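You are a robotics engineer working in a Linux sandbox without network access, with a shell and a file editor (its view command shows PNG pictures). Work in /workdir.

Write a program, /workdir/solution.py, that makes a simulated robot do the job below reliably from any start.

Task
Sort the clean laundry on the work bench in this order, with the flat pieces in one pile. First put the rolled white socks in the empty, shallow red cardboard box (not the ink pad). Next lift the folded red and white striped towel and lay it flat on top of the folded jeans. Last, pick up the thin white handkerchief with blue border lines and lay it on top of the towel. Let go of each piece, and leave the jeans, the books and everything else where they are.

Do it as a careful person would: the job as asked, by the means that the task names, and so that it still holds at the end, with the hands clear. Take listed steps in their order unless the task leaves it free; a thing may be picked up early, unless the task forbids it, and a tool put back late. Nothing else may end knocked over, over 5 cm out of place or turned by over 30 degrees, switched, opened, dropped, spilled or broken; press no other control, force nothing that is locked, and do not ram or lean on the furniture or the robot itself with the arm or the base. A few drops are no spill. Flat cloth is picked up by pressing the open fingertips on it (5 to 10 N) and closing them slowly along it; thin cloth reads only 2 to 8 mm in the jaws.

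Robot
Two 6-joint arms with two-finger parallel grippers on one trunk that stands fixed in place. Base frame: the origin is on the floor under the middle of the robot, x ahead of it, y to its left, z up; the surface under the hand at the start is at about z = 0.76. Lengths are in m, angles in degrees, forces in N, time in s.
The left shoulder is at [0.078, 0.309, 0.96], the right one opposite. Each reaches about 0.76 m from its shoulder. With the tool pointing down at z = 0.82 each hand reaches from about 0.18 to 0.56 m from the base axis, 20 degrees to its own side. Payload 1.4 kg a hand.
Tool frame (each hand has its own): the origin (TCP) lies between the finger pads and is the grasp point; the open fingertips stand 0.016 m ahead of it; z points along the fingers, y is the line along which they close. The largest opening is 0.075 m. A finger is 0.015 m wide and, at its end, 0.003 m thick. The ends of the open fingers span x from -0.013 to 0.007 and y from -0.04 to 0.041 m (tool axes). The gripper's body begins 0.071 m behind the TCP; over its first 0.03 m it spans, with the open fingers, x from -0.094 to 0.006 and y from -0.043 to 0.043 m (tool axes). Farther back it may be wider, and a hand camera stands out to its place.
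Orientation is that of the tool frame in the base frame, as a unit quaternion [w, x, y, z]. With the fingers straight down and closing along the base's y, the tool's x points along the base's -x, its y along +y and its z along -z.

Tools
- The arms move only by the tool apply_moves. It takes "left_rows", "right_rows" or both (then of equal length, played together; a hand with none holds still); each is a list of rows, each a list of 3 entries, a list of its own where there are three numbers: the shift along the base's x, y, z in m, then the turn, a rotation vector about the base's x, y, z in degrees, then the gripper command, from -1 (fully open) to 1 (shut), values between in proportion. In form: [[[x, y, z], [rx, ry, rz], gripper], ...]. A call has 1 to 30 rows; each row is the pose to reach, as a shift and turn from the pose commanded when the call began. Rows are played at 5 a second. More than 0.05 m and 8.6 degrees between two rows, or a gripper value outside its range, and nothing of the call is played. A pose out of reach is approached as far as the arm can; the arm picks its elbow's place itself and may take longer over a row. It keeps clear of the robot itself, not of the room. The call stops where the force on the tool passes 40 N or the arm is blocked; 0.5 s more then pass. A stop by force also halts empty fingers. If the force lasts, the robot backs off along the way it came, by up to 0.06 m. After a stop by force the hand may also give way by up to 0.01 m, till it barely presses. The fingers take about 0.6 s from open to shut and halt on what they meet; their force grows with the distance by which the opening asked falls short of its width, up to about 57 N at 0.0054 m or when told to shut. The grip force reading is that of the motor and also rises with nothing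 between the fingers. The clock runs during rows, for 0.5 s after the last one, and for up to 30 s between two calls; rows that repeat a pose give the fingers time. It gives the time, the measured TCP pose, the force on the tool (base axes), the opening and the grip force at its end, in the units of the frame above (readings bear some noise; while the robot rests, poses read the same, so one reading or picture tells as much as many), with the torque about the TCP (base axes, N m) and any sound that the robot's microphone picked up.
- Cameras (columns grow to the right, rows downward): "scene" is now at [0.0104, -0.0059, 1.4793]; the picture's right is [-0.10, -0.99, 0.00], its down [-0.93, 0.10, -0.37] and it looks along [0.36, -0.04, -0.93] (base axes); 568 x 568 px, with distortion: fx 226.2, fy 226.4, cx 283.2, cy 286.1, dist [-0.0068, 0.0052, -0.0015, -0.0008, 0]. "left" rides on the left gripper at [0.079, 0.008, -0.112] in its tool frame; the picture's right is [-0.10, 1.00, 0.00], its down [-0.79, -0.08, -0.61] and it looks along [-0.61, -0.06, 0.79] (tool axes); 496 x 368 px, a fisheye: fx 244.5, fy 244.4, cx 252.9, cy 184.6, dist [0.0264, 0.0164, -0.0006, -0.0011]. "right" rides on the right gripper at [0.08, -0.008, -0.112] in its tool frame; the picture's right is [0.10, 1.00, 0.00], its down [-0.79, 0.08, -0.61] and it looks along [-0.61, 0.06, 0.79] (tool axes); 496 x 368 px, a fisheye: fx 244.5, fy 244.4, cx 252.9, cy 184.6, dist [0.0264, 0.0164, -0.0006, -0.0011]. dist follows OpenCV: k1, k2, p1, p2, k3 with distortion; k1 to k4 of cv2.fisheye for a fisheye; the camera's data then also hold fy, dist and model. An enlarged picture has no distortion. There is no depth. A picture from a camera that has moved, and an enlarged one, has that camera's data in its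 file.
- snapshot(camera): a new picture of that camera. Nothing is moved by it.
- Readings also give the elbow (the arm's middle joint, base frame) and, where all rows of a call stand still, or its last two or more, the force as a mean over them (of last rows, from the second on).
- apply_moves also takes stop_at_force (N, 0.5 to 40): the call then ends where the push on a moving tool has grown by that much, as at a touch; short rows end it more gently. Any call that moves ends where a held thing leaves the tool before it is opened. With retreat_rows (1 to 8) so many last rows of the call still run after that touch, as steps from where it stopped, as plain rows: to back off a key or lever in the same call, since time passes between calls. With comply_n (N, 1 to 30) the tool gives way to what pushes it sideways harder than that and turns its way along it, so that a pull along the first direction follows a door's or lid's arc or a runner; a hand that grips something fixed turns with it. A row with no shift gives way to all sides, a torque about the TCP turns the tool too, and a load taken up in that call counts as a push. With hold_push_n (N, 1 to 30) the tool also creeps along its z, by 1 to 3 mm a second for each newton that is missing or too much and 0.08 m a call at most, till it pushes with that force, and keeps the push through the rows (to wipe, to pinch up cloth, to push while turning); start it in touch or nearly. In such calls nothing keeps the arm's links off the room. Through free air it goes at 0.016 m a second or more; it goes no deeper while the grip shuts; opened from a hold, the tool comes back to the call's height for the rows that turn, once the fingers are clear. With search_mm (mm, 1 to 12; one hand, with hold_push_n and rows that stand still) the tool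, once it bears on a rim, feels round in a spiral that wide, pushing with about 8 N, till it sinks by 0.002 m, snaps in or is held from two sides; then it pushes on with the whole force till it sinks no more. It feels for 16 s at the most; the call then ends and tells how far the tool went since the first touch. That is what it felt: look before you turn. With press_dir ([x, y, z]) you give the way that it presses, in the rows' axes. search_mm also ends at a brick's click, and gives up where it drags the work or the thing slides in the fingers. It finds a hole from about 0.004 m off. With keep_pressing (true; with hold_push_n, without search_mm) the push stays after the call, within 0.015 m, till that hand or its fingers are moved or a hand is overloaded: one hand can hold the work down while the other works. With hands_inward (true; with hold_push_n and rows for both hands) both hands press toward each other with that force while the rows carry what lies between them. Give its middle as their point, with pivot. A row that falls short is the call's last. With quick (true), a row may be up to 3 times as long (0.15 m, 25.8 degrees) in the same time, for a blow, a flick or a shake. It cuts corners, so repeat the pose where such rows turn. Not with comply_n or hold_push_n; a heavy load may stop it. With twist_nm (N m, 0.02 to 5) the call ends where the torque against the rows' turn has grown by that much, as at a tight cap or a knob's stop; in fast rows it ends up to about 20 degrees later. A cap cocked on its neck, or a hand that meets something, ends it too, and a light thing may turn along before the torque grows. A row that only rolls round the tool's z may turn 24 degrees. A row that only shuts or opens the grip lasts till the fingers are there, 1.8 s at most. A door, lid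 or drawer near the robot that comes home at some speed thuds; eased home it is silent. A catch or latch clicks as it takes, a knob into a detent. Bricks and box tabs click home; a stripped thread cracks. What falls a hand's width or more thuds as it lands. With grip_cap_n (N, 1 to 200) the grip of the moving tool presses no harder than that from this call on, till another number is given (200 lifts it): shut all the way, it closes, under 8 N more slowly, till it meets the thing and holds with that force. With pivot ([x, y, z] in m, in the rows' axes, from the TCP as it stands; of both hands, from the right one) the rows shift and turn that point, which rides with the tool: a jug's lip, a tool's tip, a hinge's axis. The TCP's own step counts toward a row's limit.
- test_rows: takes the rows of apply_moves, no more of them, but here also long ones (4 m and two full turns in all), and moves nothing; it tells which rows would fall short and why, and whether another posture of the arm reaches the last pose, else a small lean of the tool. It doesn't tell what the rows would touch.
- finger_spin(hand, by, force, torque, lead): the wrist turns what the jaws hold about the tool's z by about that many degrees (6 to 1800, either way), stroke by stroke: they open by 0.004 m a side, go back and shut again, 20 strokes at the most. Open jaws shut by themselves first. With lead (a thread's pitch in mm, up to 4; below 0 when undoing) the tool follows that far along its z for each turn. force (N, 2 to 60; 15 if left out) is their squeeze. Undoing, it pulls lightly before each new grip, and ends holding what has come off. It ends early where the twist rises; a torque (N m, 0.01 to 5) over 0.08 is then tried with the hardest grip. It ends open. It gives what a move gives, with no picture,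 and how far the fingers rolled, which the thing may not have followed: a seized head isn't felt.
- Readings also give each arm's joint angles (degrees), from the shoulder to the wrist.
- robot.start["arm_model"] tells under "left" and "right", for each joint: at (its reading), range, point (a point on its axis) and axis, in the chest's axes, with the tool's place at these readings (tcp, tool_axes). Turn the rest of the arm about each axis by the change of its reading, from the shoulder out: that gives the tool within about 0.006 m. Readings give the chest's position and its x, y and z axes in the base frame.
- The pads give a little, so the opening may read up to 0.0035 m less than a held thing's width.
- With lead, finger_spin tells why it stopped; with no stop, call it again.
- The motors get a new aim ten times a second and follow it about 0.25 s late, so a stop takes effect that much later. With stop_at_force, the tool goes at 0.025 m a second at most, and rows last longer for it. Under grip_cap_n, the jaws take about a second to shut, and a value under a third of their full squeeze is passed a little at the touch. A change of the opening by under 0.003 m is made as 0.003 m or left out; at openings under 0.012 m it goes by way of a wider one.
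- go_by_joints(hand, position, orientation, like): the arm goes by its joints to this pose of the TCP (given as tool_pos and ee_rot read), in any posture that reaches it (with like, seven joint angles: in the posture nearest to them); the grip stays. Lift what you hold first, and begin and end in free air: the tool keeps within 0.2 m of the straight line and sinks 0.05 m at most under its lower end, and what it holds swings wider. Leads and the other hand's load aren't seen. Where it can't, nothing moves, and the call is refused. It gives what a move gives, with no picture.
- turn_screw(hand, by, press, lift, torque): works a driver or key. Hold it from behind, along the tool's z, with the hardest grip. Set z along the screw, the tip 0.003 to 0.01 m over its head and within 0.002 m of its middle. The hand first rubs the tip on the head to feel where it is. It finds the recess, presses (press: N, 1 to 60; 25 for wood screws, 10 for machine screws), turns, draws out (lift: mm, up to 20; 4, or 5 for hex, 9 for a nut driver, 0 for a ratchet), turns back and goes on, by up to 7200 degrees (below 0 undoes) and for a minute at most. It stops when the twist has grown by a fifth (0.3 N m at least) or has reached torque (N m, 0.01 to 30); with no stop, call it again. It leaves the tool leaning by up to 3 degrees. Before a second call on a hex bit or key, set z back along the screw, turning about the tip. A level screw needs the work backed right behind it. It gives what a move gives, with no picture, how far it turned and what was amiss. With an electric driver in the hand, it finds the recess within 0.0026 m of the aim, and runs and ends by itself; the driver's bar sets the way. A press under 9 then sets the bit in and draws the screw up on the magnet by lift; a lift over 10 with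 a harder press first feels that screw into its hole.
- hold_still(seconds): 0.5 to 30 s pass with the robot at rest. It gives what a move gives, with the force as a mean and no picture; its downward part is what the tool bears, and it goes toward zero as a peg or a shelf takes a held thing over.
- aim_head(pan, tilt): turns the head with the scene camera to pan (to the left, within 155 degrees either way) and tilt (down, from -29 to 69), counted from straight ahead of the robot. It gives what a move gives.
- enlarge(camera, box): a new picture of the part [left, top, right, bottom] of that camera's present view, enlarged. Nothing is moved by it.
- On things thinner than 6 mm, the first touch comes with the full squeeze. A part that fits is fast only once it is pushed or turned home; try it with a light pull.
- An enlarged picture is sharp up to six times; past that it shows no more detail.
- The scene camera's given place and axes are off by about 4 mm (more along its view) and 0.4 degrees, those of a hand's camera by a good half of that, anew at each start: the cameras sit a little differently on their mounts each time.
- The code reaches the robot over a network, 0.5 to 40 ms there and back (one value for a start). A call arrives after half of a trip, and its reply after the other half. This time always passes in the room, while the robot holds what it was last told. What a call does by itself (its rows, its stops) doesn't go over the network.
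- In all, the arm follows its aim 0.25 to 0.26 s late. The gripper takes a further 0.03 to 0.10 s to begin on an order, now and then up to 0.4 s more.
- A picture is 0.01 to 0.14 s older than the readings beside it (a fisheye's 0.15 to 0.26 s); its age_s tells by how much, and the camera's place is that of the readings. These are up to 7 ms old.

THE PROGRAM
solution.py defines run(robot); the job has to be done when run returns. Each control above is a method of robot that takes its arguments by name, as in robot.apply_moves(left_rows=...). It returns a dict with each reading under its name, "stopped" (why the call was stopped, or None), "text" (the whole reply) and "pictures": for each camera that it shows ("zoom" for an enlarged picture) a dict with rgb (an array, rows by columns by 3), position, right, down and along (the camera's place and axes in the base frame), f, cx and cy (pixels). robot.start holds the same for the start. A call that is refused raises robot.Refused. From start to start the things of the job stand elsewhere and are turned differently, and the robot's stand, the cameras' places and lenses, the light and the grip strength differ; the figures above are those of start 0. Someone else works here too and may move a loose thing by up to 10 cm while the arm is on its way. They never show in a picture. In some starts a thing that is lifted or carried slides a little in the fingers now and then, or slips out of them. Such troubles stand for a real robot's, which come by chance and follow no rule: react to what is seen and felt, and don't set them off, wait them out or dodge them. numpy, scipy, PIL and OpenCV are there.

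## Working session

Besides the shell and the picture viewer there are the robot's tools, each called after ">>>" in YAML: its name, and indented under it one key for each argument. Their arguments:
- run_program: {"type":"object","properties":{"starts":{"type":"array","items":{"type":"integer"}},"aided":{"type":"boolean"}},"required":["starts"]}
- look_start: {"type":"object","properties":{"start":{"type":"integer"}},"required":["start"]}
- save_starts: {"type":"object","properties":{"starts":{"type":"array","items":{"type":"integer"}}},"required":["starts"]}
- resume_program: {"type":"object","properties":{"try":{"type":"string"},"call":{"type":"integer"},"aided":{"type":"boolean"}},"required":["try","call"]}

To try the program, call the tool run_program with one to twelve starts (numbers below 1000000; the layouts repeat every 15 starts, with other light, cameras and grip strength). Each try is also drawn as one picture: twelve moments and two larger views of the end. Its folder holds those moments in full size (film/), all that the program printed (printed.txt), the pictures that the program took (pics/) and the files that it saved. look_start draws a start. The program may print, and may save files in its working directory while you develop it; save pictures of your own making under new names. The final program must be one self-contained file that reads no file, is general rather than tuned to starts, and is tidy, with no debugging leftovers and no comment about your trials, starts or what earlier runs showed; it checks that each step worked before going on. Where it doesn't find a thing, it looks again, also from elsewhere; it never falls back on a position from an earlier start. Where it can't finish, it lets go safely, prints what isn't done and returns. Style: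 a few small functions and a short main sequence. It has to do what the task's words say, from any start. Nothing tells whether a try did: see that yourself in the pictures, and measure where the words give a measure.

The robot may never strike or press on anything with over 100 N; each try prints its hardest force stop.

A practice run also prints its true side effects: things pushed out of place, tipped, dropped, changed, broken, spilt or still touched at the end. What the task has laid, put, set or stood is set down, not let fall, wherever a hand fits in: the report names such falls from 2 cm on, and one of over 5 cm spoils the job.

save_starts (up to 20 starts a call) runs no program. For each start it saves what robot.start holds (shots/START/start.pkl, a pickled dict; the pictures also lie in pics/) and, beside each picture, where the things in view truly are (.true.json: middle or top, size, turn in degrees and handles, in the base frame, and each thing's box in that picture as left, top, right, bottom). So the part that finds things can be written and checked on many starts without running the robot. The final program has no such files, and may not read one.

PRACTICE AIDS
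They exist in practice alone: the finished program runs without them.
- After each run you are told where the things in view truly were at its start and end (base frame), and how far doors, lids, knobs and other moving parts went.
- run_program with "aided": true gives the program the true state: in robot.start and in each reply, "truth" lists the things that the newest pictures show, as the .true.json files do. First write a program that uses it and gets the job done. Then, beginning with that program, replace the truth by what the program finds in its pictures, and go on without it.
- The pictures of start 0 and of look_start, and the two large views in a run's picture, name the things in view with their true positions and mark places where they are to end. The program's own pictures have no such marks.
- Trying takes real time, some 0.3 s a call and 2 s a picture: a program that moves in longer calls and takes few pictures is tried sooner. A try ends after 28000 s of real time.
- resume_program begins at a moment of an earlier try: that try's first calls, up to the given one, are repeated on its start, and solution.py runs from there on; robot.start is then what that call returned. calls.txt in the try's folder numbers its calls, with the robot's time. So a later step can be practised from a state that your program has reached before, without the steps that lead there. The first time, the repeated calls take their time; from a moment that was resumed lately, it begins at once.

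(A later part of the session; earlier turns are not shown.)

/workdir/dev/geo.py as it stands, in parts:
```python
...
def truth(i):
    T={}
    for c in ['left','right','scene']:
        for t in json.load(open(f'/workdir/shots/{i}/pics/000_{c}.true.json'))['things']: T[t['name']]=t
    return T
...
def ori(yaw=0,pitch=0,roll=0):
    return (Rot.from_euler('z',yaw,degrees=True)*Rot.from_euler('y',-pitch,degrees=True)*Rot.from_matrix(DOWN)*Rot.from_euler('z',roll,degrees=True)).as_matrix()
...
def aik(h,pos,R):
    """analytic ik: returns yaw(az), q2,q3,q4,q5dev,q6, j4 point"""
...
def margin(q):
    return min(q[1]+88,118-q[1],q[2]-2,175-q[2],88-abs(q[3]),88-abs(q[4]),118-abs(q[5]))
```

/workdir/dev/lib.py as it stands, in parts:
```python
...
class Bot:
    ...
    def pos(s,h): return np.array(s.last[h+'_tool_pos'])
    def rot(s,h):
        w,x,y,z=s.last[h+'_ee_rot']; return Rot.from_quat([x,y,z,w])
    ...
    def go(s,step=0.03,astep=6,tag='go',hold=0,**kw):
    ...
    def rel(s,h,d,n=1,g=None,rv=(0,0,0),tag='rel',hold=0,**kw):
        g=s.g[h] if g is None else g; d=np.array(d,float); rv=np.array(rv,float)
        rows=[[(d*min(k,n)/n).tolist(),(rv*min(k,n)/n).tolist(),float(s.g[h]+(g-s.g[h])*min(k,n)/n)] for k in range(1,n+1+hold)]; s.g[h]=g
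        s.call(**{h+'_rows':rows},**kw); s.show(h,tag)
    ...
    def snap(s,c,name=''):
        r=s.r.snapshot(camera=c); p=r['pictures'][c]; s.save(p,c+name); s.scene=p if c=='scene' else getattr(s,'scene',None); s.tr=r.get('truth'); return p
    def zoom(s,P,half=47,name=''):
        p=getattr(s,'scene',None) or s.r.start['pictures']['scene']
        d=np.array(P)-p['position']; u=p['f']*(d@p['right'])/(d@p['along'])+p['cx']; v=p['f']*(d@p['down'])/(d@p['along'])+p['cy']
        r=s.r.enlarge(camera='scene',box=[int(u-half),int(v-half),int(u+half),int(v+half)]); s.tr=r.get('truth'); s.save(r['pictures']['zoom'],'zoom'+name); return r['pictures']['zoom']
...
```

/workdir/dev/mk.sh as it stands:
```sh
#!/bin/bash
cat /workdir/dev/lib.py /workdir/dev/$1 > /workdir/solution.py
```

View /workdir/dev/t.png

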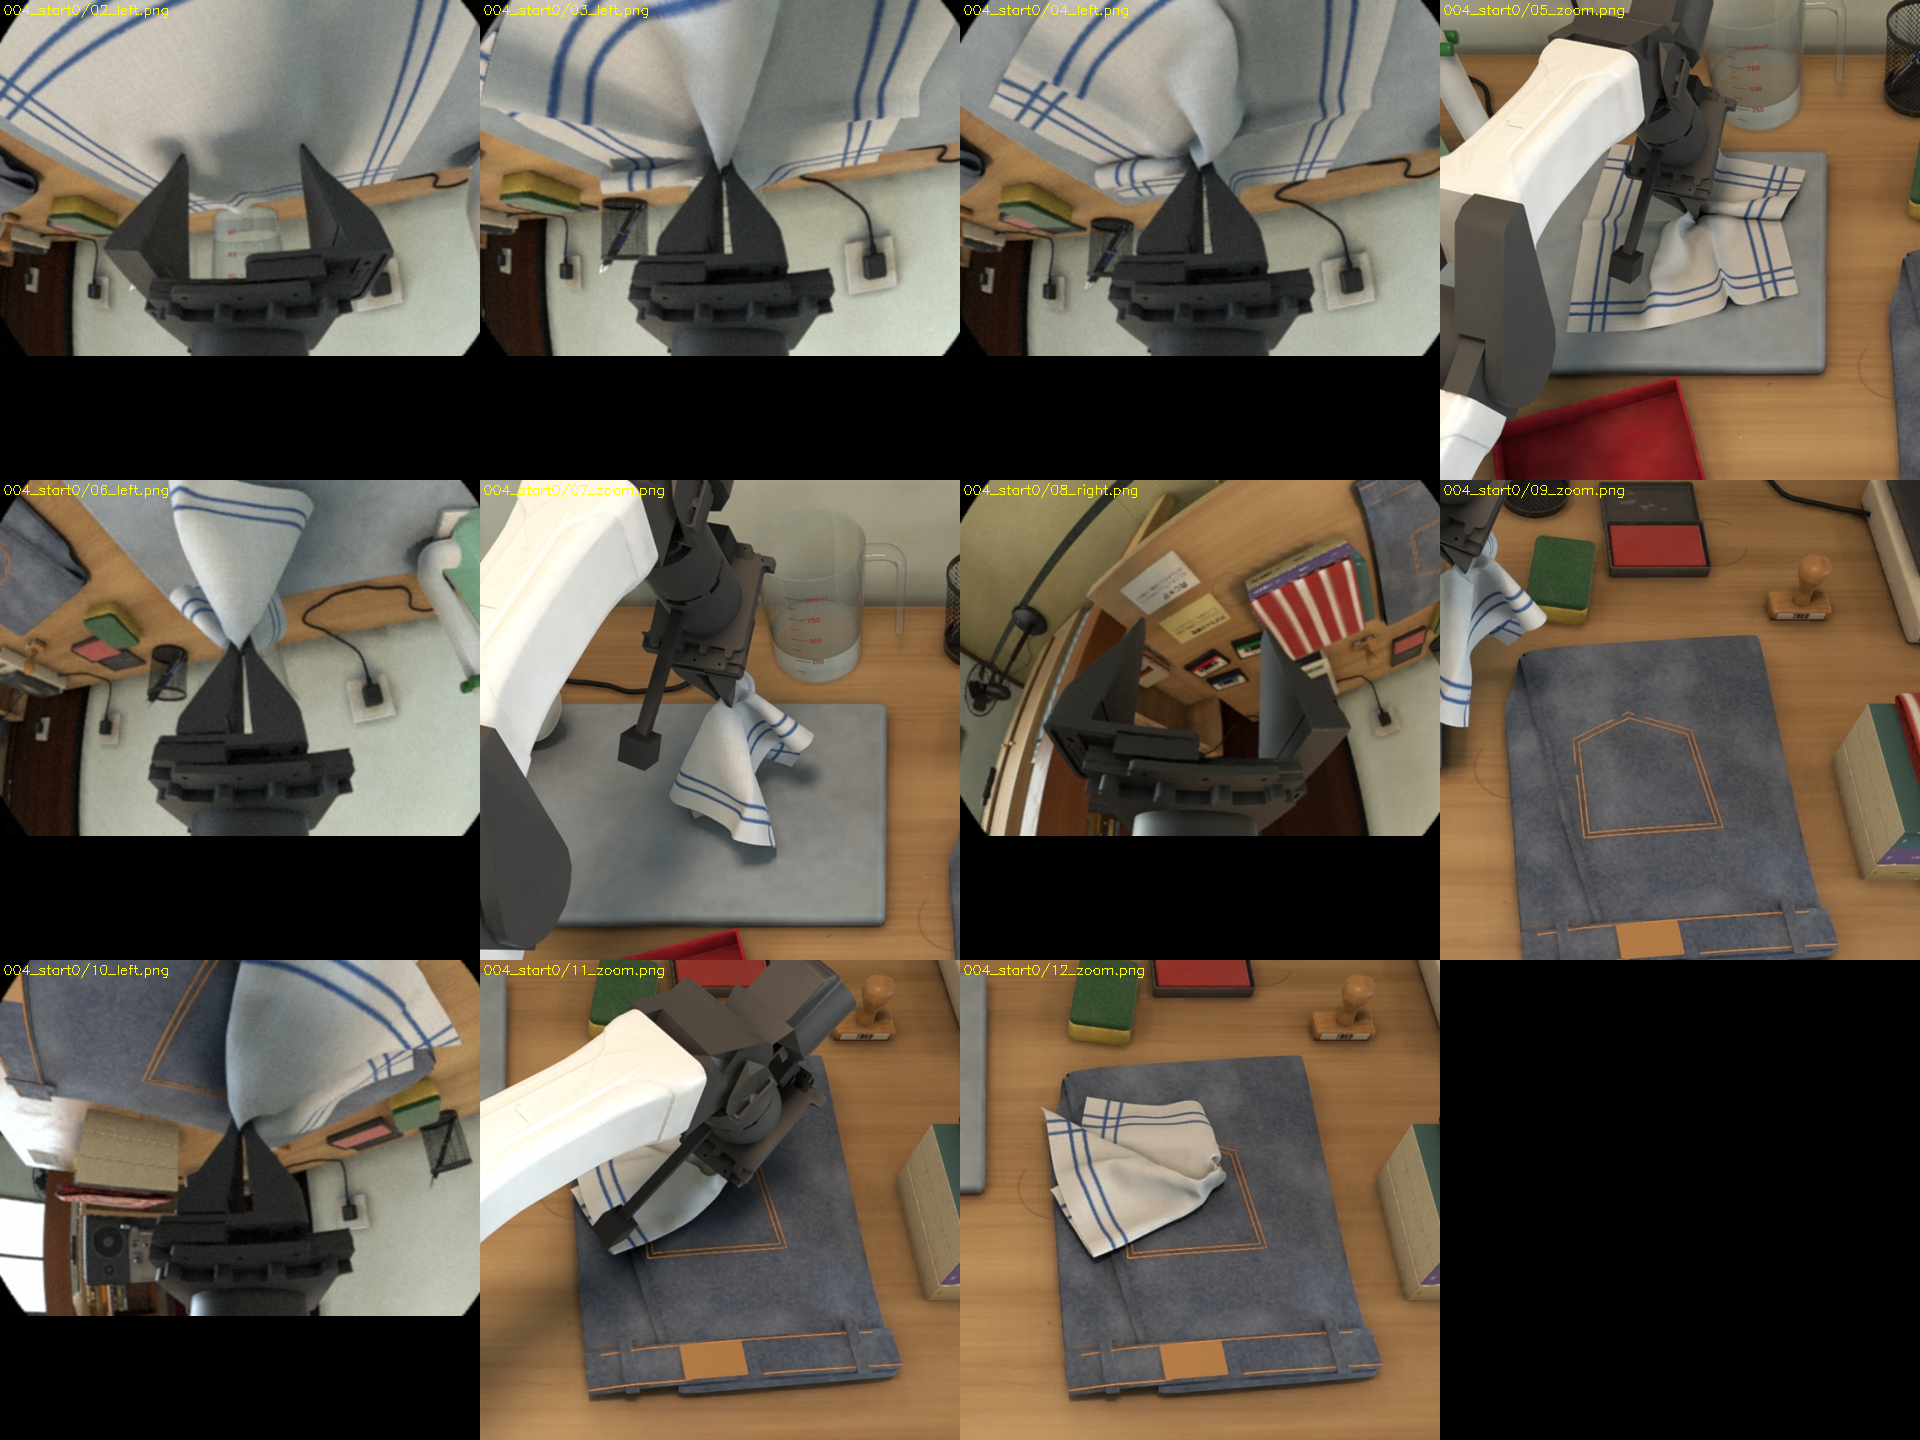

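```bash
cd /workdir; cat > dev/clear.py <<'E'
from geo import *
np.set_printoptions(precision=3,suppress=True,linewidth=220)
def boxdist(P,c,half,yaw):
    a=np.radians(yaw); R=np.array([[np.cos(a),-np.sin(a),0],[np.sin(a),np.cos(a),0],[0,0,1]])
    d=np.abs((P-c)@R)-half
    return np.linalg.norm(np.maximum(d,0),axis=1)+np.minimum(d.max(1),0)
def body(h,pos,R):
    r=aik(h,pos,R)
    if r is None: return None
    q,J,W=r
    pts=[];rad=[]
    for x in (-.094,-.044,.006):
        for y in (-.043,0,.043):
            for z in (-.071,-.1): pts.append(pos+R@[x,y,z]); rad.append(0)
    pts.append(pos+R@[.086,0,-.122]); rad.append(.016)
    for s in (0,.025,.05): pts.append(W+R[:,2]*s); rad.append(.031)
    pts.append(W-R[:,2]*.02); rad.append(.031)
    az=np.radians(q[0]); e=np.array([np.cos(az),np.sin(az),0]); n=np.array([-e[1],e[0],0]); d4=(W-J)/.074; up=np.cross(d4,n)
    pts.append(W+up*.05); rad.append(.035)
    pts.append(J); rad.append(.04)
    return q,np.array(pts),np.array(rad)
def obstacles(T,books=True):
    b=T['book']; j=T['folded jeans']; x=T['red card box']
    O={'books':(np.array([*b['centre'][:2],.805]),np.array([.091,.064,.045]),b['yaw']),
       'jeans':(np.array([*j['centre'][:2],.776]),np.array([.135,.17,.016]),j['yaw']),
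       'socks':(np.array([*x['centre'][:2],.793]),np.array([.045,.045,.03]),x['yaw']),
       'box':(np.array(x['centre']),np.array([.056,.085,.013]),x['yaw']),
       'plate':(np.array([.04,0,.88]),np.array([.115,.39,.012]),0),
       'baseR':(np.array([.06,-.3,.94]),np.array([.05,.05,.06]),0),
       'baseL':(np.array([.06,.3,.94]),np.array([.05,.05,.06]),0),
       'table':(np.array([.7,0,.66]),np.array([.55,1,.1]),0)}
    return O
def score(h,pos,R,O,skip=()):
    r=body(h,pos,R)
    if r is None: return -99,-99,'reach'
    q,P,rad=r
    c={k:(boxdist(P,*o)-rad).min() for k,o in O.items() if k not in skip}
    k=min(c,key=c.get)
    return margin(q),c[k]*1000,k
if __name__=='__main__':
  for h,roll,ths in (('right',90,(0,15,30,45,60,75,90)),('left',90,(-30,-45,-60,-75,-90,-105)),('left',-90,(-15,-30,-45,-60,-75,-90))):
   for dip in (25,35,45):
    print(h,roll,'dip',dip,ths)
    for i in range(15):
        T=truth(i); O=obstacles(T); c=np.array([*T['folded jeans']['centre'][:2],.805]); s=''
        if i not in (2,3,4,6,8,9,12,13,14): continue
        for th in ths:
            d=np.array([np.cos(np.radians(th)),np.sin(np.radians(th)),0])
            m,cl,k=score(h,c-.09*d,ori(th,90-dip,roll),O,('jeans','table'))
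            s+=f' |{m:4.0f} {cl:4.0f} {k[:3]}'+('*' if m>6 and cl>12 else ' ')
        print(f'  {i:2d}',s)
E
cd dev; python3 clear.py
```

```text
right 90 dip 25 (0, 15, 30, 45, 60, 75, 90)
   2  |   8   37 pla* |   8   52 pla* |  22   32 boo* |  39  -10 boo  |  27  -23 boo  |  23  -27 boo  | -99  -99 rea 
   3  | -32  -39 pla  |   0  -39 pla  | -18  -28 pla  | -13  -23 pla  |  14  -10 boo  |  31  -42 boo  |  24  -29 boo 
   4  |  -1  -13 pla  | -10  -24 pla  |  -9   -9 pla  |  13   -7 boo  |  32  -17 boo  |  25  -21 boo  |  23   -9 boo 
   6  |  -6  -39 pla  | -60  -52 bas  | -40  -27 bas  |   6    1 pla  |  24  -15 boo  |  23  -42 boo  |  26  -33 boo 
   8  |  -2  -29 pla  | -20  -24 pla  | -16  -22 pla  |  11  -10 boo  |  29  -29 boo  |  24  -27 boo  |  24  -27 boo 
   9  | -20  -25 pla  | -12  -15 pla  |  16   20 boo* |  30  -10 boo  |  24  -18 boo  |  24  -21 boo  |  -4   -9 boo 
  12  | -12  -29 pla  |   6  -20 pla  |  -5  -16 pla  |   5    3 boo  |  27  -16 boo  |  30  -21 boo  |  23  -15 boo 
  13  |  -5  -39 pla  | -26  -25 pla  | -24  -25 pla  |   7   -9 boo  |  25  -22 boo  |  24  -26 boo  |  24  -18 boo 
  14  |  -9  -39 pla  | -44  -43 bas  | -38  -24 pla  |   5   -3 pla  |  22   -2 boo  |  23  -32 boo  |  24  -27 boo 
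right 90 dip 35 (0, 15, 30, 45, 60, 75, 90)
   2  |  17   69 pla* |  24   73 boo* |  33   32 boo* |  46   -8 boo  |  37  -19 boo  |  33   -8 boo  | -99  -99 rea 
   3  | -34  -32 pla  |  -5  -23 pla  |   5  -18 pla  |   7   -6 pla  |  18   -8 boo  |  34  -23 boo  |  34  -23 boo 
   4  |  -6    9 pla  |   8   16 pla* |  10   24 boo* |  20   -2 boo  |  35   -9 boo  |  35   -2 boo  |  33   12 boo 
   6  | -10  -23 pla  |  -9  -34 bas  |  -5   -7 bas  |   8    9 pla  |  26   -8 boo  |  33  -25 boo  |  34  -23 boo 
   8  |  -6   -4 pla  |   3   12 bas  |   6   19 pla  |  16  -11 boo  |  32  -23 boo  |  34  -11 boo  |  33   -9 boo 
   9  |   4   16 pla  |   7   26 pla* |  18   20 boo* |  36   -3 boo  |  34   -9 boo  |  33   -2 boo  |  10   11 boo 
  12  | -18   -4 pla  |   6   12 pla* |  13   23 pla* |  18    4 boo  |  31   -8 boo  |  39   -3 boo  |  34    2 boo 
  13  | -10  -11 pla  |   0   -4 bas  |   2   13 pla  |  12   -8 boo  |  28  -15 boo  |  34   -6 boo  |  33    0 boo 
  14  | -13  -23 pla  |  -5  -26 bas  |  -3   -3 bas  |   8   13 pla* |  25   -2 boo  |  33  -23 boo  |  34  -12 boo 
right 90 dip 45 (0, 15, 30, 45, 60, 75, 90)
   2  |  15  108 pla* |  30   73 boo* |  39   32 boo* |  53   -4 boo  |  46   -5 boo  |  43    2 boo  |   4    7 boo 
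   3  | -33  -11 pla  |  -7   -4 pla  |  10   -7 pla  |  13    4 pla  |  23   -9 boo  |  38  -19 boo  |  44   -5 boo 
   4  |  -8   40 pla  |  14   55 pla* |  16   24 boo* |  25    2 boo  |  40   -4 boo  |  45   13 boo* |  43   18 boo*
   6  | -10    2 pla  |  -3   -9 bas  |   1    8 pla  |  13   19 pla* |  29   -9 boo  |  43  -23 boo  |  43   -6 boo 
   8  |  -8   29 pla  |   9   38 bas* |  12   29 boo* |  21   -5 boo  |  36   -5 boo  |  44   -5 boo  |  43   -1 boo 
   9  |  10   53 bas* |  13   67 pla* |  24   21 boo* |  40    1 boo  |  44   -4 boo  |  43   13 boo* |  20   18 boo*
  12  | -20   29 pla  |   4   42 pla  |  19   42 boo* |  24    8 boo  |  36   -4 boo  |  48    6 boo  |  44   18 boo*
  13  | -12   17 pla  |   6   23 bas* |   8   32 pla* |  17   -4 boo  |  32   -5 boo  |  44   -1 boo  |  43   12 boo*
  14  | -13    4 pla  |   0   -1 bas  |   3   12 pla  |  13   23 pla* |  28   -3 boo  |  44   -5 boo  |  43   -5 boo 
left 90 dip 25 (-30, -45, -60, -75, -90, -105)
   2  |  41   62 box* |  30   36 soc* |  20   36 box* |   8   26 soc* | -10   23 box  | -40   31 box 
   3  |  17  -39 pla  |  -5  -39 pla  |  -8  -24 pla  |   2   13 pla  | -27   20 soc  | -57   18 box 
   4  |  30  -12 pla  |  18    1 pla  |  17   23 box* |   6   13 soc* | -16   13 box  | -50   26 box 
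   6  |  41  -39 pla  |  24  -25 pla  |  16  -10 pla  |  15   25 soc* |  -2   17 soc  | -30   14 soc 
   8  |  33  -18 pla  |  19  -10 pla  |  17   19 pla* |   9   26 soc* | -11   39 box  | -44   35 box 
   9  |  47   17 pla* |  35   30 soc* |  25   33 soc* |  14   20 soc* |  -1   29 box  | -25   30 box 
  12  |  17  -21 pla  |   5  -18 pla  |   8   12 pla  |  -1    8 soc  | -30    2 soc  | -55   14 box 
  13  |  34  -33 pla  |  18  -20 pla  |  14    5 pla  |  10   -3 soc  | -10   -9 soc  | -42  -14 soc 
  14  |  37  -39 pla  |  20  -24 pla  |  14   -9 pla  |  13   32 box* |  -5   18 soc  | -35   25 box 
left 90 dip 35 (-30, -45, -60, -75, -90, -105)
   2  |  44   77 soc* |  31   54 soc* |  18   51 box* |   3   48 box  | -17   39 box  | -43   38 box 
   3  |  22  -26 pla  |  12  -15 pla  |  10   13 pla* |  -3   44 box  | -30   41 box  | -62   29 box 
   4  |  44   18 pla* |  34   32 pla* |  19   34 box* |   1   31 soc  | -22   19 soc  | -50   34 box 
   6  |  53  -22 pla  |  40   -5 pla  |  27   23 pla* |  11   46 soc* |  -9   42 soc  | -34   28 soc 
   8  |  47    4 pla  |  36   25 pla* |  21   46 pla* |   4   54 soc  | -18   48 soc  | -45   46 box 
   9  |  52   46 pla* |  38   51 soc* |  24   56 soc* |  10   44 soc* |  -7   32 soc  | -30   40 box 
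  12  |  29    4 pla  |  21   19 pla* |  14   28 soc* |  -7   23 soc  | -33    6 soc  | -61   26 box 
  13  |  45   -8 pla  |  35   15 pla* |  23   26 soc* |   6    4 soc  | -16    4 soc  | -43   -1 soc 
  14  |  48  -21 pla  |  36   -2 pla  |  25   24 pla* |   9   48 box* | -12   42 soc  | -38   30 soc 
left 90 dip 45 (-30, -45, -60, -75, -90, -105)
   2  |  47   91 soc* |  32   74 soc* |  16   64 box* |  -1   62 box  | -21   51 box  | -44   49 box 
   3  |  28   -8 pla  |  18   10 pla  |  16   36 pla* |  -5   55 box  | -31   52 box  | -57   42 box 
   4  |  51   46 pla* |  35   68 pla* |  17   46 box* |  -2   42 soc  | -24   31 soc  | -49   46 box 
   6  |  59    5 pla  |  44   21 pla* |  27   49 pla* |   9   60 soc* | -12   54 soc  | -35   40 soc 
   8  |  53   34 pla* |  37   55 pla* |  20   79 pla* |   1   74 box  | -21   58 soc  | -45   56 box 
   9  |  55   71 pla* |  39   72 soc* |  24   64 soc* |   7   60 soc* | -11   44 soc  | -33   51 box 
  12  |  35   34 pla* |  27   55 pla* |  12   40 soc* | -10   36 soc  | -34   24 soc  | -59   31 soc 
  13  |  52   21 pla* |  39   41 pla* |  22   37 soc* |   3   22 soc  | -19   19 soc  | -43    2 soc 
  14  |  54    7 pla  |  42   24 pla* |  25   52 pla* |   6   61 soc* | -15   57 soc  | -39   41 soc 
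left -90 dip 25 (-15, -30, -45, -60, -75, -90)
   2  |   8   73 box* |  20   34 box* |  31   22 box* |  41   22 soc* |  45   30 box* |  32   38 soc*
   3  |  -3  -39 pla  |  -6  -28 pla  |  -8  -21 pla  |  11   16 box* |  31   18 soc* |  26   23 soc*
   4  |   4   -3 pla  |  18   12 pla  |  17   16 soc* |  28   22 soc* |  42   26 box* |  29   25 soc*
   6  |  -7  -39 pla  |  11  -19 pla  |  16    3 pla  |  21   22 soc* |  37   15 soc* |  35   16 soc*
   8  |   1   -9 pla  |  17    1 pla  |  17   30 box* |  26   26 soc* |  44   42 box* |  31   41 soc*
   9  |   0   27 pla  |  15   41 box* |  26   25 box* |  36   23 soc* |  47   37 box* |  38   30 soc*
  12  |   6  -16 pla  |   5   -9 pla  |   8   -1 soc  |  25    6 soc  |  35   22 soc* |  25   18 soc*
  13  |  -2  -25 pla  |  15  -11 pla  |  14  -11 soc  |  23   -1 soc  |  41    2 soc  |  31   10 box 
  14  |  -6  -39 pla  |  13  -19 pla  |  14    5 pla  |  20   26 box* |  37   24 soc* |  33   47 soc*
left -90 dip 35 (-15, -30, -45, -60, -75, -90)
   2  |   3   77 box  |  18   44 box* |  31   33 box* |  45   44 box* |  51   46 box* |  24   58 soc*
   3  |  -8  -23 pla  |  10  -18 pla  |  11   -6 pla  |  20   20 pla* |  35   33 box* |  36   43 box*
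   4  |  -2   27 pla  |  16   27 soc* |  32   29 box* |  43   37 soc* |  48   40 box* |  38   43 soc*
   6  | -14  -16 pla  |   7   -3 pla  |  24    9 pla  |  38   24 soc* |  49   25 soc* |  43   40 soc*
   8  |  -5   12 pla  |  14   35 pla* |  29   45 box* |  41   53 box* |  50   56 box* |  39   61 soc*
   9  |  -6   55 pla  |  11   47 soc* |  25   36 soc* |  38   46 soc* |  52   52 box* |  45   50 soc*
  12  |   1   12 pla  |  20   15 soc* |  23    4 soc  |  33   19 soc* |  43   24 soc* |  35   38 soc*
  13  |  -8   -2 pla  |  12   21 pla* |  28    3 soc  |  38    4 soc  |  51    6 soc  |  40   23 soc*
  14  | -12  -12 pla  |   9    1 pla  |  25   13 pla* |  36   37 soc* |  48   46 box* |  42   60 soc*
left -90 dip 45 (-15, -30, -45, -60, -75, -90)
   2  |  -1   83 box  |  16   54 box* |  32   46 box* |  48   56 box* |  55   59 box* | -99  -99 rea 
   3  | -10   -4 pla  |  13   -7 pla  |  17    4 pla  |  25   26 pla* |  40   46 box* |  46   54 box*
   4  |  -5   56 pla  |  15   35 soc* |  32   43 box* |  49   48 soc* |  56   51 box* |  47   62 soc*
   6  | -17   11 pla  |   4    8 pla  |  23   19 pla* |  40   36 soc* |  56   37 soc* |  51   53 soc*
   8  |  -8   42 pla  |  12   49 pla* |  30   56 box* |  47   70 box* |  57   74 box* |  48   82 soc*
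   9  | -10   82 pla  |   8   55 soc* |  25   47 soc* |  40   63 soc* |  56   67 soc* |  51   71 soc*
  12  |  -2   42 pla  |  19   29 soc* |  29   23 soc* |  39   33 soc* |  52   36 soc* |  45   57 soc*
  13  | -11   30 pla  |  10   32 pla* |  28    5 soc  |  44   20 soc* |  57   24 soc* |  49   30 soc*
  14  | -15   15 pla  |   6   12 pla* |  25   23 pla* |  42   45 pla* |  54   61 box* |  50   68 soc*
```

```bash
cd /workdir; cat > dev/e4.py <<'E'
def run(robot):
    b=Bot(robot)
    b.go(left=([.22,.48,1.02],ori(30,10)),right=([.22,-.54,1.03],ori(-40,15)))
    robot.aim_head(pan=0,tilt=60)
    b.snap('scene'); T={t['name']:t for t in b.tr}
    t=T['folded tea towel']; c=np.array(t['centre']); j=np.array(T['folded jeans']['centre'])
    a=np.radians(t['yaw']+90); u=np.array([np.cos(a),np.sin(a),0]); v=np.array([-u[1],u[0],0])
    az=-60+np.degrees(a); R=ori(az,80,90); z=R.as_matrix()[:,2]
    tip=c-u*(.082-.017)+v*(.079-.045); G=tip-.016*z
    b.go(left=([.42,.05,1.0],ori(-45,65,45)),step=.04,astep=8)
    b.go(left=(G-.09*z+[0,0,.03],R,-.4),step=.04,astep=8)
    b.go(left=(G-.07*z,R))
    b.snap('left','pre'); b.zoom(G,30,'pre')
    b.go(left=(G,R),step=.015); b.go(left=(G,R))
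    b.snap('left','in'); b.zoom(G,30,'in'); print(b.T('folded tea towel'))
    b.rel('left',[0,0,0],6,g=1,hold=2)
    b.snap('left','shut'); print(b.T('folded tea towel'))
    b.rel('left',[0,0,.06],6)
    b.snap('left','up'); b.zoom(c,47,'up'); t=b.T('folded tea towel'); print(t)
    off=b.rot('left').inv().apply(np.array(t['centre'])-b.pos('left')); print('off',off)
    R2=ori(-60,57,90); flat=ori(-60,90,90).apply(off*[1,0,1])
    P=np.array([max(j[0],.39),j[1],.803])-flat
    b.go(left=(P+[0,0,.13],R2),step=.02,astep=3)
    b.snap('left','over'); b.zoom(j,60,'over'); print(b.T('folded tea towel'))
    b.go(left=(P+[0,0,.09],R2),step=.01)
    b.snap('left','low'); print(b.T('folded tea towel'))
    b.go(left=(P+[0,0,.05],R2),step=.005,grip_cap_n=5)
    b.snap('left','low2'); print(b.T('folded tea towel'))
    b.go(left=(P+[0,0,.02],R2),step=.005)
    b.snap('left','low3'); print(b.T('folded tea towel'))
    b.go(left=(P+[0,0,.01],R2,0),step=.002)
    b.snap('left','open'); print(b.T('folded tea towel'))
    b.rel('left',[-.03,.052,0],8)
    b.snap('left','back'); print(b.T('folded tea towel'))
    b.rel('left',[0,.03,.12],4,g=-1)
    b.zoom(j,60,'end'); print(b.T('folded tea towel'),b.T('folded jeans'))
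E
dev/mk.sh e4.py
```

```text
(no output)
```

>>> run_program:
  starts: [3,6]
  aided: true

```text
start 3: the program ran to its end; ended at 32 s after 32 calls; force stops 0; side effects: none; picture: runs/005_start3/film.png
truly, at the start (base frame, m): rolled socks middle [0.24, 0.423, 0.79], turned 92.0 degrees; red box top [0.367, 0.279, 0.764], turned 5.0 degrees; folded tea towel middle [0.402, -0.286, 0.858], turned -89.0 degrees; folded jeans middle [0.36, -0.016, 0.776], turned -84.0 degrees; handkerchief middle [0.588, 0.34, 0.779], its own corners [[0.461, 0.462, 0.779], [0.467, 0.214, 0.78], [0.715, 0.223, 0.779], [0.71, 0.464, 0.781]], 100% lying open; red card box middle [0.367, 0.279, 0.773], turned 5.0 degrees; book middle [0.412, -0.277, 0.835], turned -89.0 degrees; book middle [0.412, -0.277, 0.805], turned -89.0 degrees; book middle [0.412, -0.277, 0.775], turned -89.0 degrees; left bench drawer middle [0.391, 0.348, 0.645], slid to 0.0 (shut 0.0, open 0.32); table ironing board middle [0.586, 0.441, 0.769], turned -89.0 degrees; right bench drawer middle [0.401, -0.262, 0.645], slid to 0.0 (shut 0.0, open 0.32)
truly, at the end (base frame, m): rolled socks middle [0.24, 0.423, 0.79], turned 92.0 degrees; folded tea towel middle [0.406, -0.287, 0.858], turned -90.0 degrees; folded jeans middle [0.36, -0.016, 0.776], turned -84.0 degrees; handkerchief middle [0.588, 0.34, 0.779], its own corners [[0.461, 0.462, 0.779], [0.467, 0.214, 0.78], [0.715, 0.223, 0.779], [0.71, 0.464, 0.781]], 100% lying open; red card box middle [0.367, 0.279, 0.773], turned 5.0 degrees; recipe card middle [0.271, -0.499, 0.761], turned -89.0 degrees; recipe card middle [0.376, -0.498, 0.761], turned -89.0 degrees; book middle [0.412, -0.277, 0.835], turned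 -89.0 degrees; cassette middle [0.506, -0.556, 0.764], turned -81.0 degrees; book middle [0.412, -0.277, 0.805], turned -89.0 degrees; cassette middle [0.509, -0.426, 0.764], turned -99.0 degrees; book middle [0.412, -0.277, 0.775], turned -89.0 degrees; fabric mist bottle middle [0.431, -0.851, 1.191], turned -99.0 degrees; eject key middle [0.541, -0.779, 0.905], slid to -0.0 (shut 0.0, open 0.008); radio rewind key middle [0.568, -0.787, 0.97], slid to -0.0 (shut 0.0, open 0.002); radio volume dial middle [0.578, -0.779, 1.027], turned to 0.0 degrees (shut 0.0, open 270.0)
truly, parts that move: left bench drawer slides from 0 (shut) to 320 (open) mm: 0 at the start, 0 to 0 on the way, 0 at the end; right bench drawer slides from 0 (shut) to 320 (open) mm: 0 at the start, 0 to 0 on the way, 0 at the end; eject key slides from 0 (shut) to 8 (open) mm: -0 at the start, -0 to -0 on the way, -0 at the end; radio rewind key slides from 0 (shut) to 2 (open) mm: -0 at the start, -0 to -0 on the way, -0 at the end; radio volume dial turns from 0 (shut) to 270 (open) degrees: 0 at the start, 0 to 0 on the way, 0 at the end; disc player play key slides from 0 (shut) to 2 (open) mm: -0 at the start, -0 to -0 on the way, -0 at the end; disc player skip key slides from 0 (shut) to 2 (open) mm: -0 at the start, -0 to -0 on the way, -0 at the end
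[47.8, -22.0, 0.0, 158.4, -13.6, 79.9, -96.6] None
{'name': 'folded tea towel', 'centre': [0.406, -0.287, 0.858], 'size': [0.158, 0.164, 0.017], 'yaw': -90.0, 'tilt': 0, 'foot_top_z': [0.85, 0.867]}
go         t=23.8 left pos [0.2987 0.0594 0.8926] z [ 0.413 -0.724 -0.553] y [ 0.274 -0.48   0.833] F [-1.9, -0.4, 3.1] w 0.0 gf 43.1 q [47.1, -10.9, 0.0, 164.5, -29.3, 79.1, -97.4] None
{'name': 'folded tea towel', 'centre': [0.406, -0.287, 0.858], 'size': [0.158, 0.164, 0.017], 'yaw': -90.0, 'tilt': 0, 'foot_top_z': [0.85, 0.867]}
go         t=26.0 left pos [0.2988 0.0563 0.8531] z [ 0.417 -0.727 -0.545] y [ 0.275 -0.471  0.838] F [1.1, 1.4, 2.9] w 0.0 gf 42.9 q [47.7, 6.4, 0.0, 167.8, -50.6, 79.5, -96.7] None
{'name': 'folded tea towel', 'centre': [0.406, -0.287, 0.858], 'size': [0.158, 0.164, 0.017], 'yaw': -90.0, 'tilt': 0, 'foot_top_z': [0.85, 0.867]}
go         t=28.0 left pos [0.2982 0.0578 0.8217] z [ 0.417 -0.727 -0.545] y [ 0.275 -0.471  0.838] F [0.4, -0.9, 3.9] w 0.0 gf 42.5 q [47.7, 21.5, 0.0, 168.7, -66.4, 79.6, -96.7] None
{'name': 'folded tea towel', 'centre': [0.406, -0.287, 0.858], 'size': [0.158, 0.164, 0.017], 'yaw': -90.0, 'tilt': 0, 'foot_top_z': [0.85, 0.867]}
go         t=29.6 left pos [0.2972 0.0597 0.8115] z [ 0.416 -0.723 -0.551] y [ 0.28  -0.475  0.834] F [-0.8, 0.2, 3.4] w 0.0374 gf 0.0 q [47.7, 26.0, 0.0, 168.7, -70.6, 79.8, -96.7] None
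{'name': 'folded tea towel', 'centre': [0.406, -0.287, 0.858], 'size': [0.158, 0.164, 0.017], 'yaw': -90.0, 'tilt': 0, 'foot_top_z': [0.85, 0.867]}
rel        t=30.8 left pos [0.2928 0.0675 0.8131] z [ 0.42  -0.723 -0.548] y [ 0.278 -0.473  0.836] F [0.6, -0.2, 3.4] w 0.0374 gf 0.0 q [47.1, 26.1, 0.0, 170.9, -73.1, 79.3, -96.9] None
      ! left hand out of reach, approached as far as the arm can: row 3 (row 3: the arm would meet the robot's body; short by 0.01 m and 0.0 degrees)
{'name': 'folded tea towel', 'centre': [0.406, -0.287, 0.858], 'size': [0.158, 0.164, 0.017], 'yaw': -90.0, 'tilt': 0, 'foot_top_z': [0.85, 0.867]}
rel        t=32.2 left pos [0.2913 0.0988 0.9276] z [ 0.419 -0.721 -0.552] y [ 0.281 -0.475  0.834] F [-0.3, -0.6, -4.5] w 0.0744 gf 0.1 q [40.0, -32.2, 0.0, 164.7, -7.3, 73.5, -101.1] None
{'name': 'folded tea towel', 'centre': [0.406, -0.287, 0.858], 'size': [0.158, 0.164, 0.017], 'yaw': -90.0, 'tilt': 0, 'foot_top_z': [0.85, 0.867]} {'name': 'folded jeans', 'centre': [0.36, -0.016, 0.776], 'size': [0.281, 0.341, 0.031], 'yaw': -84.0, 'tilt': 0, 'foot_top_z': [0.759, 0.792]}

start 6: the program ran to its end; ended at 36 s after 32 calls; force stops 0; side effects: none; picture: runs/005_start6/film.png
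truly, at the start (base frame, m): rolled socks middle [0.38, 0.308, 0.79], turned 157.0 degrees; red box top [0.385, 0.149, 0.764], turned -92.0 degrees; folded tea towel middle [0.414, -0.401, 0.858], turned -92.0 degrees; folded jeans middle [0.375, -0.136, 0.776], turned -96.0 degrees; handkerchief middle [0.633, 0.214, 0.779], its own corners [[0.513, 0.343, 0.779], [0.506, 0.095, 0.78], [0.754, 0.09, 0.779], [0.762, 0.332, 0.781]], 100% lying open; red card box middle [0.385, 0.149, 0.773], turned -92.0 degrees; book middle [0.424, -0.393, 0.835], turned -92.0 degrees; book middle [0.424, -0.393, 0.805], turned -92.0 degrees; book middle [0.424, -0.393, 0.775], turned -92.0 degrees; right bench drawer middle [0.414, -0.377, 0.645], slid to 0.0 (shut 0.0, open 0.32); left bench drawer middle [0.437, 0.232, 0.645], slid to 0.0 (shut 0.0, open 0.32)
truly, at the end (base frame, m): rolled socks middle [0.38, 0.308, 0.79], turned 157.0 degrees; red box top [0.385, 0.149, 0.764], turned -92.0 degrees; folded tea towel middle [0.404, -0.128, 0.8], turned -90.0 degrees; folded jeans middle [0.375, -0.135, 0.776], turned -96.0 degrees; handkerchief middle [0.633, 0.214, 0.779], its own corners [[0.513, 0.343, 0.779], [0.506, 0.095, 0.78], [0.754, 0.09, 0.779], [0.762, 0.332, 0.781]], 100% lying open; red card box middle [0.385, 0.149, 0.773], turned -92.0 degrees; recipe card middle [0.271, -0.607, 0.761], turned -92.0 degrees; book middle [0.424, -0.393, 0.835], turned -92.0 degrees; recipe card middle [0.376, -0.611, 0.761], turned -92.0 degrees; book middle [0.424, -0.393, 0.805], turned -92.0 degrees; book middle [0.424, -0.393, 0.775], turned -92.0 degrees; left bench drawer middle [0.437, 0.232, 0.645], slid to 0.0 (shut 0.0, open 0.32); cassette middle [0.513, -0.546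, 0.764], turned -102.0 degrees; cassette middle [0.503, -0.676, 0.764], turned -84.0 degrees; right bench drawer middle [0.414, -0.377, 0.645], slid to 0.0 (shut 0.0, open 0.32)
truly, parts that move: right bench drawer slides from 0 (shut) to 320 (open) mm: 0 at the start, 0 to 0 on the way, 0 at the end; left bench drawer slides from 0 (shut) to 320 (open) mm: 0 at the start, 0 to 0 on the way, 0 at the end; disc player play key slides from 0 (shut) to 2 (open) mm: -0 at the start, -0 to -0 on the way, -0 at the end; disc player skip key slides from 0 (shut) to 2 (open) mm: -0 at the start, -0 to -0 on the way, -0 at the end
17.6, 92.4, -87.6] None
{'name': 'folded tea towel', 'centre': [0.389, -0.13, 0.906], 'size': [0.158, 0.164, 0.017], 'yaw': -95.0, 'tilt': 31, 'foot_top_z': [0.843, 0.969]}
go         t=24.4 left pos [ 0.3153 -0.0865  0.8967] z [ 0.42  -0.726 -0.545] y [ 0.279 -0.468  0.838] F [0.3, -2.7, 0.8] w 0.0097 gf 46.2 q [62.9, 15.7, 0.0, 135.7, -28.4, 92.5, -88.0] None
{'name': 'folded tea towel', 'centre': [0.387, -0.125, 0.857], 'size': [0.158, 0.164, 0.017], 'yaw': -95.0, 'tilt': 32, 'foot_top_z': [0.793, 0.921]}
go         t=27.3 left pos [ 0.321  -0.0935  0.8673] z [ 0.436 -0.75  -0.497] y [ 0.237 -0.437  0.867] F [0.3, -1.3, 2.7] w 0.0131 gf 7.5 q [62.6, 24.4, 0.0, 137.2, -41.7, 92.3, -89.5] None
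{'name': 'folded tea towel', 'centre': [0.397, -0.135, 0.838], 'size': [0.158, 0.164, 0.017], 'yaw': -93.0, 'tilt': 27, 'foot_top_z': [0.785, 0.891]}
go         t=29.7 left pos [ 0.3206 -0.0935  0.8341] z [ 0.431 -0.745 -0.509] y [ 0.249 -0.445  0.861] F [-2.5, 2.0, 6.5] w 0.0158 gf 8.4 q [62.6, 31.5, 0.0, 137.2, -48.1, 92.3, -89.1] None
{'name': 'folded tea towel', 'centre': [0.401, -0.136, 0.822], 'size': [0.158, 0.164, 0.017], 'yaw': -88.0, 'tilt': 20, 'foot_top_z': [0.785, 0.859]}
go         t=32.6 left pos [ 0.3181 -0.0882  0.8144] z [ 0.422 -0.725 -0.544] y [ 0.272 -0.471  0.839] F [-2.8, 3.5, 8.0] w 0.0376 gf 0.2 q [62.6, 34.1, 0.0, 137.3, -48.4, 92.4, -88.6] None
{'name': 'folded tea towel', 'centre': [0.404, -0.128, 0.8], 'size': [0.158, 0.164, 0.017], 'yaw': -89.0, 'tilt': 0, 'foot_top_z': [0.791, 0.809]}
rel        t=34.6 left pos [ 0.3012 -0.0593  0.8143] z [ 0.424 -0.738 -0.525] y [ 0.261 -0.455  0.851] F [2.7, -3.9, -1.0] w 0.0376 gf 0.1 q [62.8, 32.0, 0.0, 146.2, -56.6, 92.3, -88.6] None
      ! left hand out of reach, approached as far as the arm can: row 7 (row 7: the arm would meet the robot's body; short by 0.01 m and 0.0 degrees)
{'name': 'folded tea towel', 'centre': [0.404, -0.128, 0.8], 'size': [0.158, 0.164, 0.017], 'yaw': -90.0, 'tilt': 0, 'foot_top_z': [0.791, 0.808]}
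rel        t=36.0 left pos [ 0.2883 -0.0108  0.9026] z [ 0.392 -0.679 -0.62 ] y [ 0.314 -0.535  0.784] F [0.5, 0.1, -4.9] w 0.075 gf 0.0 q [60.4, -2.1, 0.0, 148.9, -18.5, 90.4, -89.5] None
{'name': 'folded tea towel', 'centre': [0.404, -0.128, 0.8], 'size': [0.158, 0.164, 0.017], 'yaw': -90.0, 'tilt': 0, 'foot_top_z': [0.791, 0.808]} {'name': 'folded jeans', 'centre': [0.375, -0.135, 0.776], 'size': [0.281, 0.341, 0.031], 'yaw': -96.0, 'tilt': 0, 'foot_top_z': [0.759, 0.792]}
```

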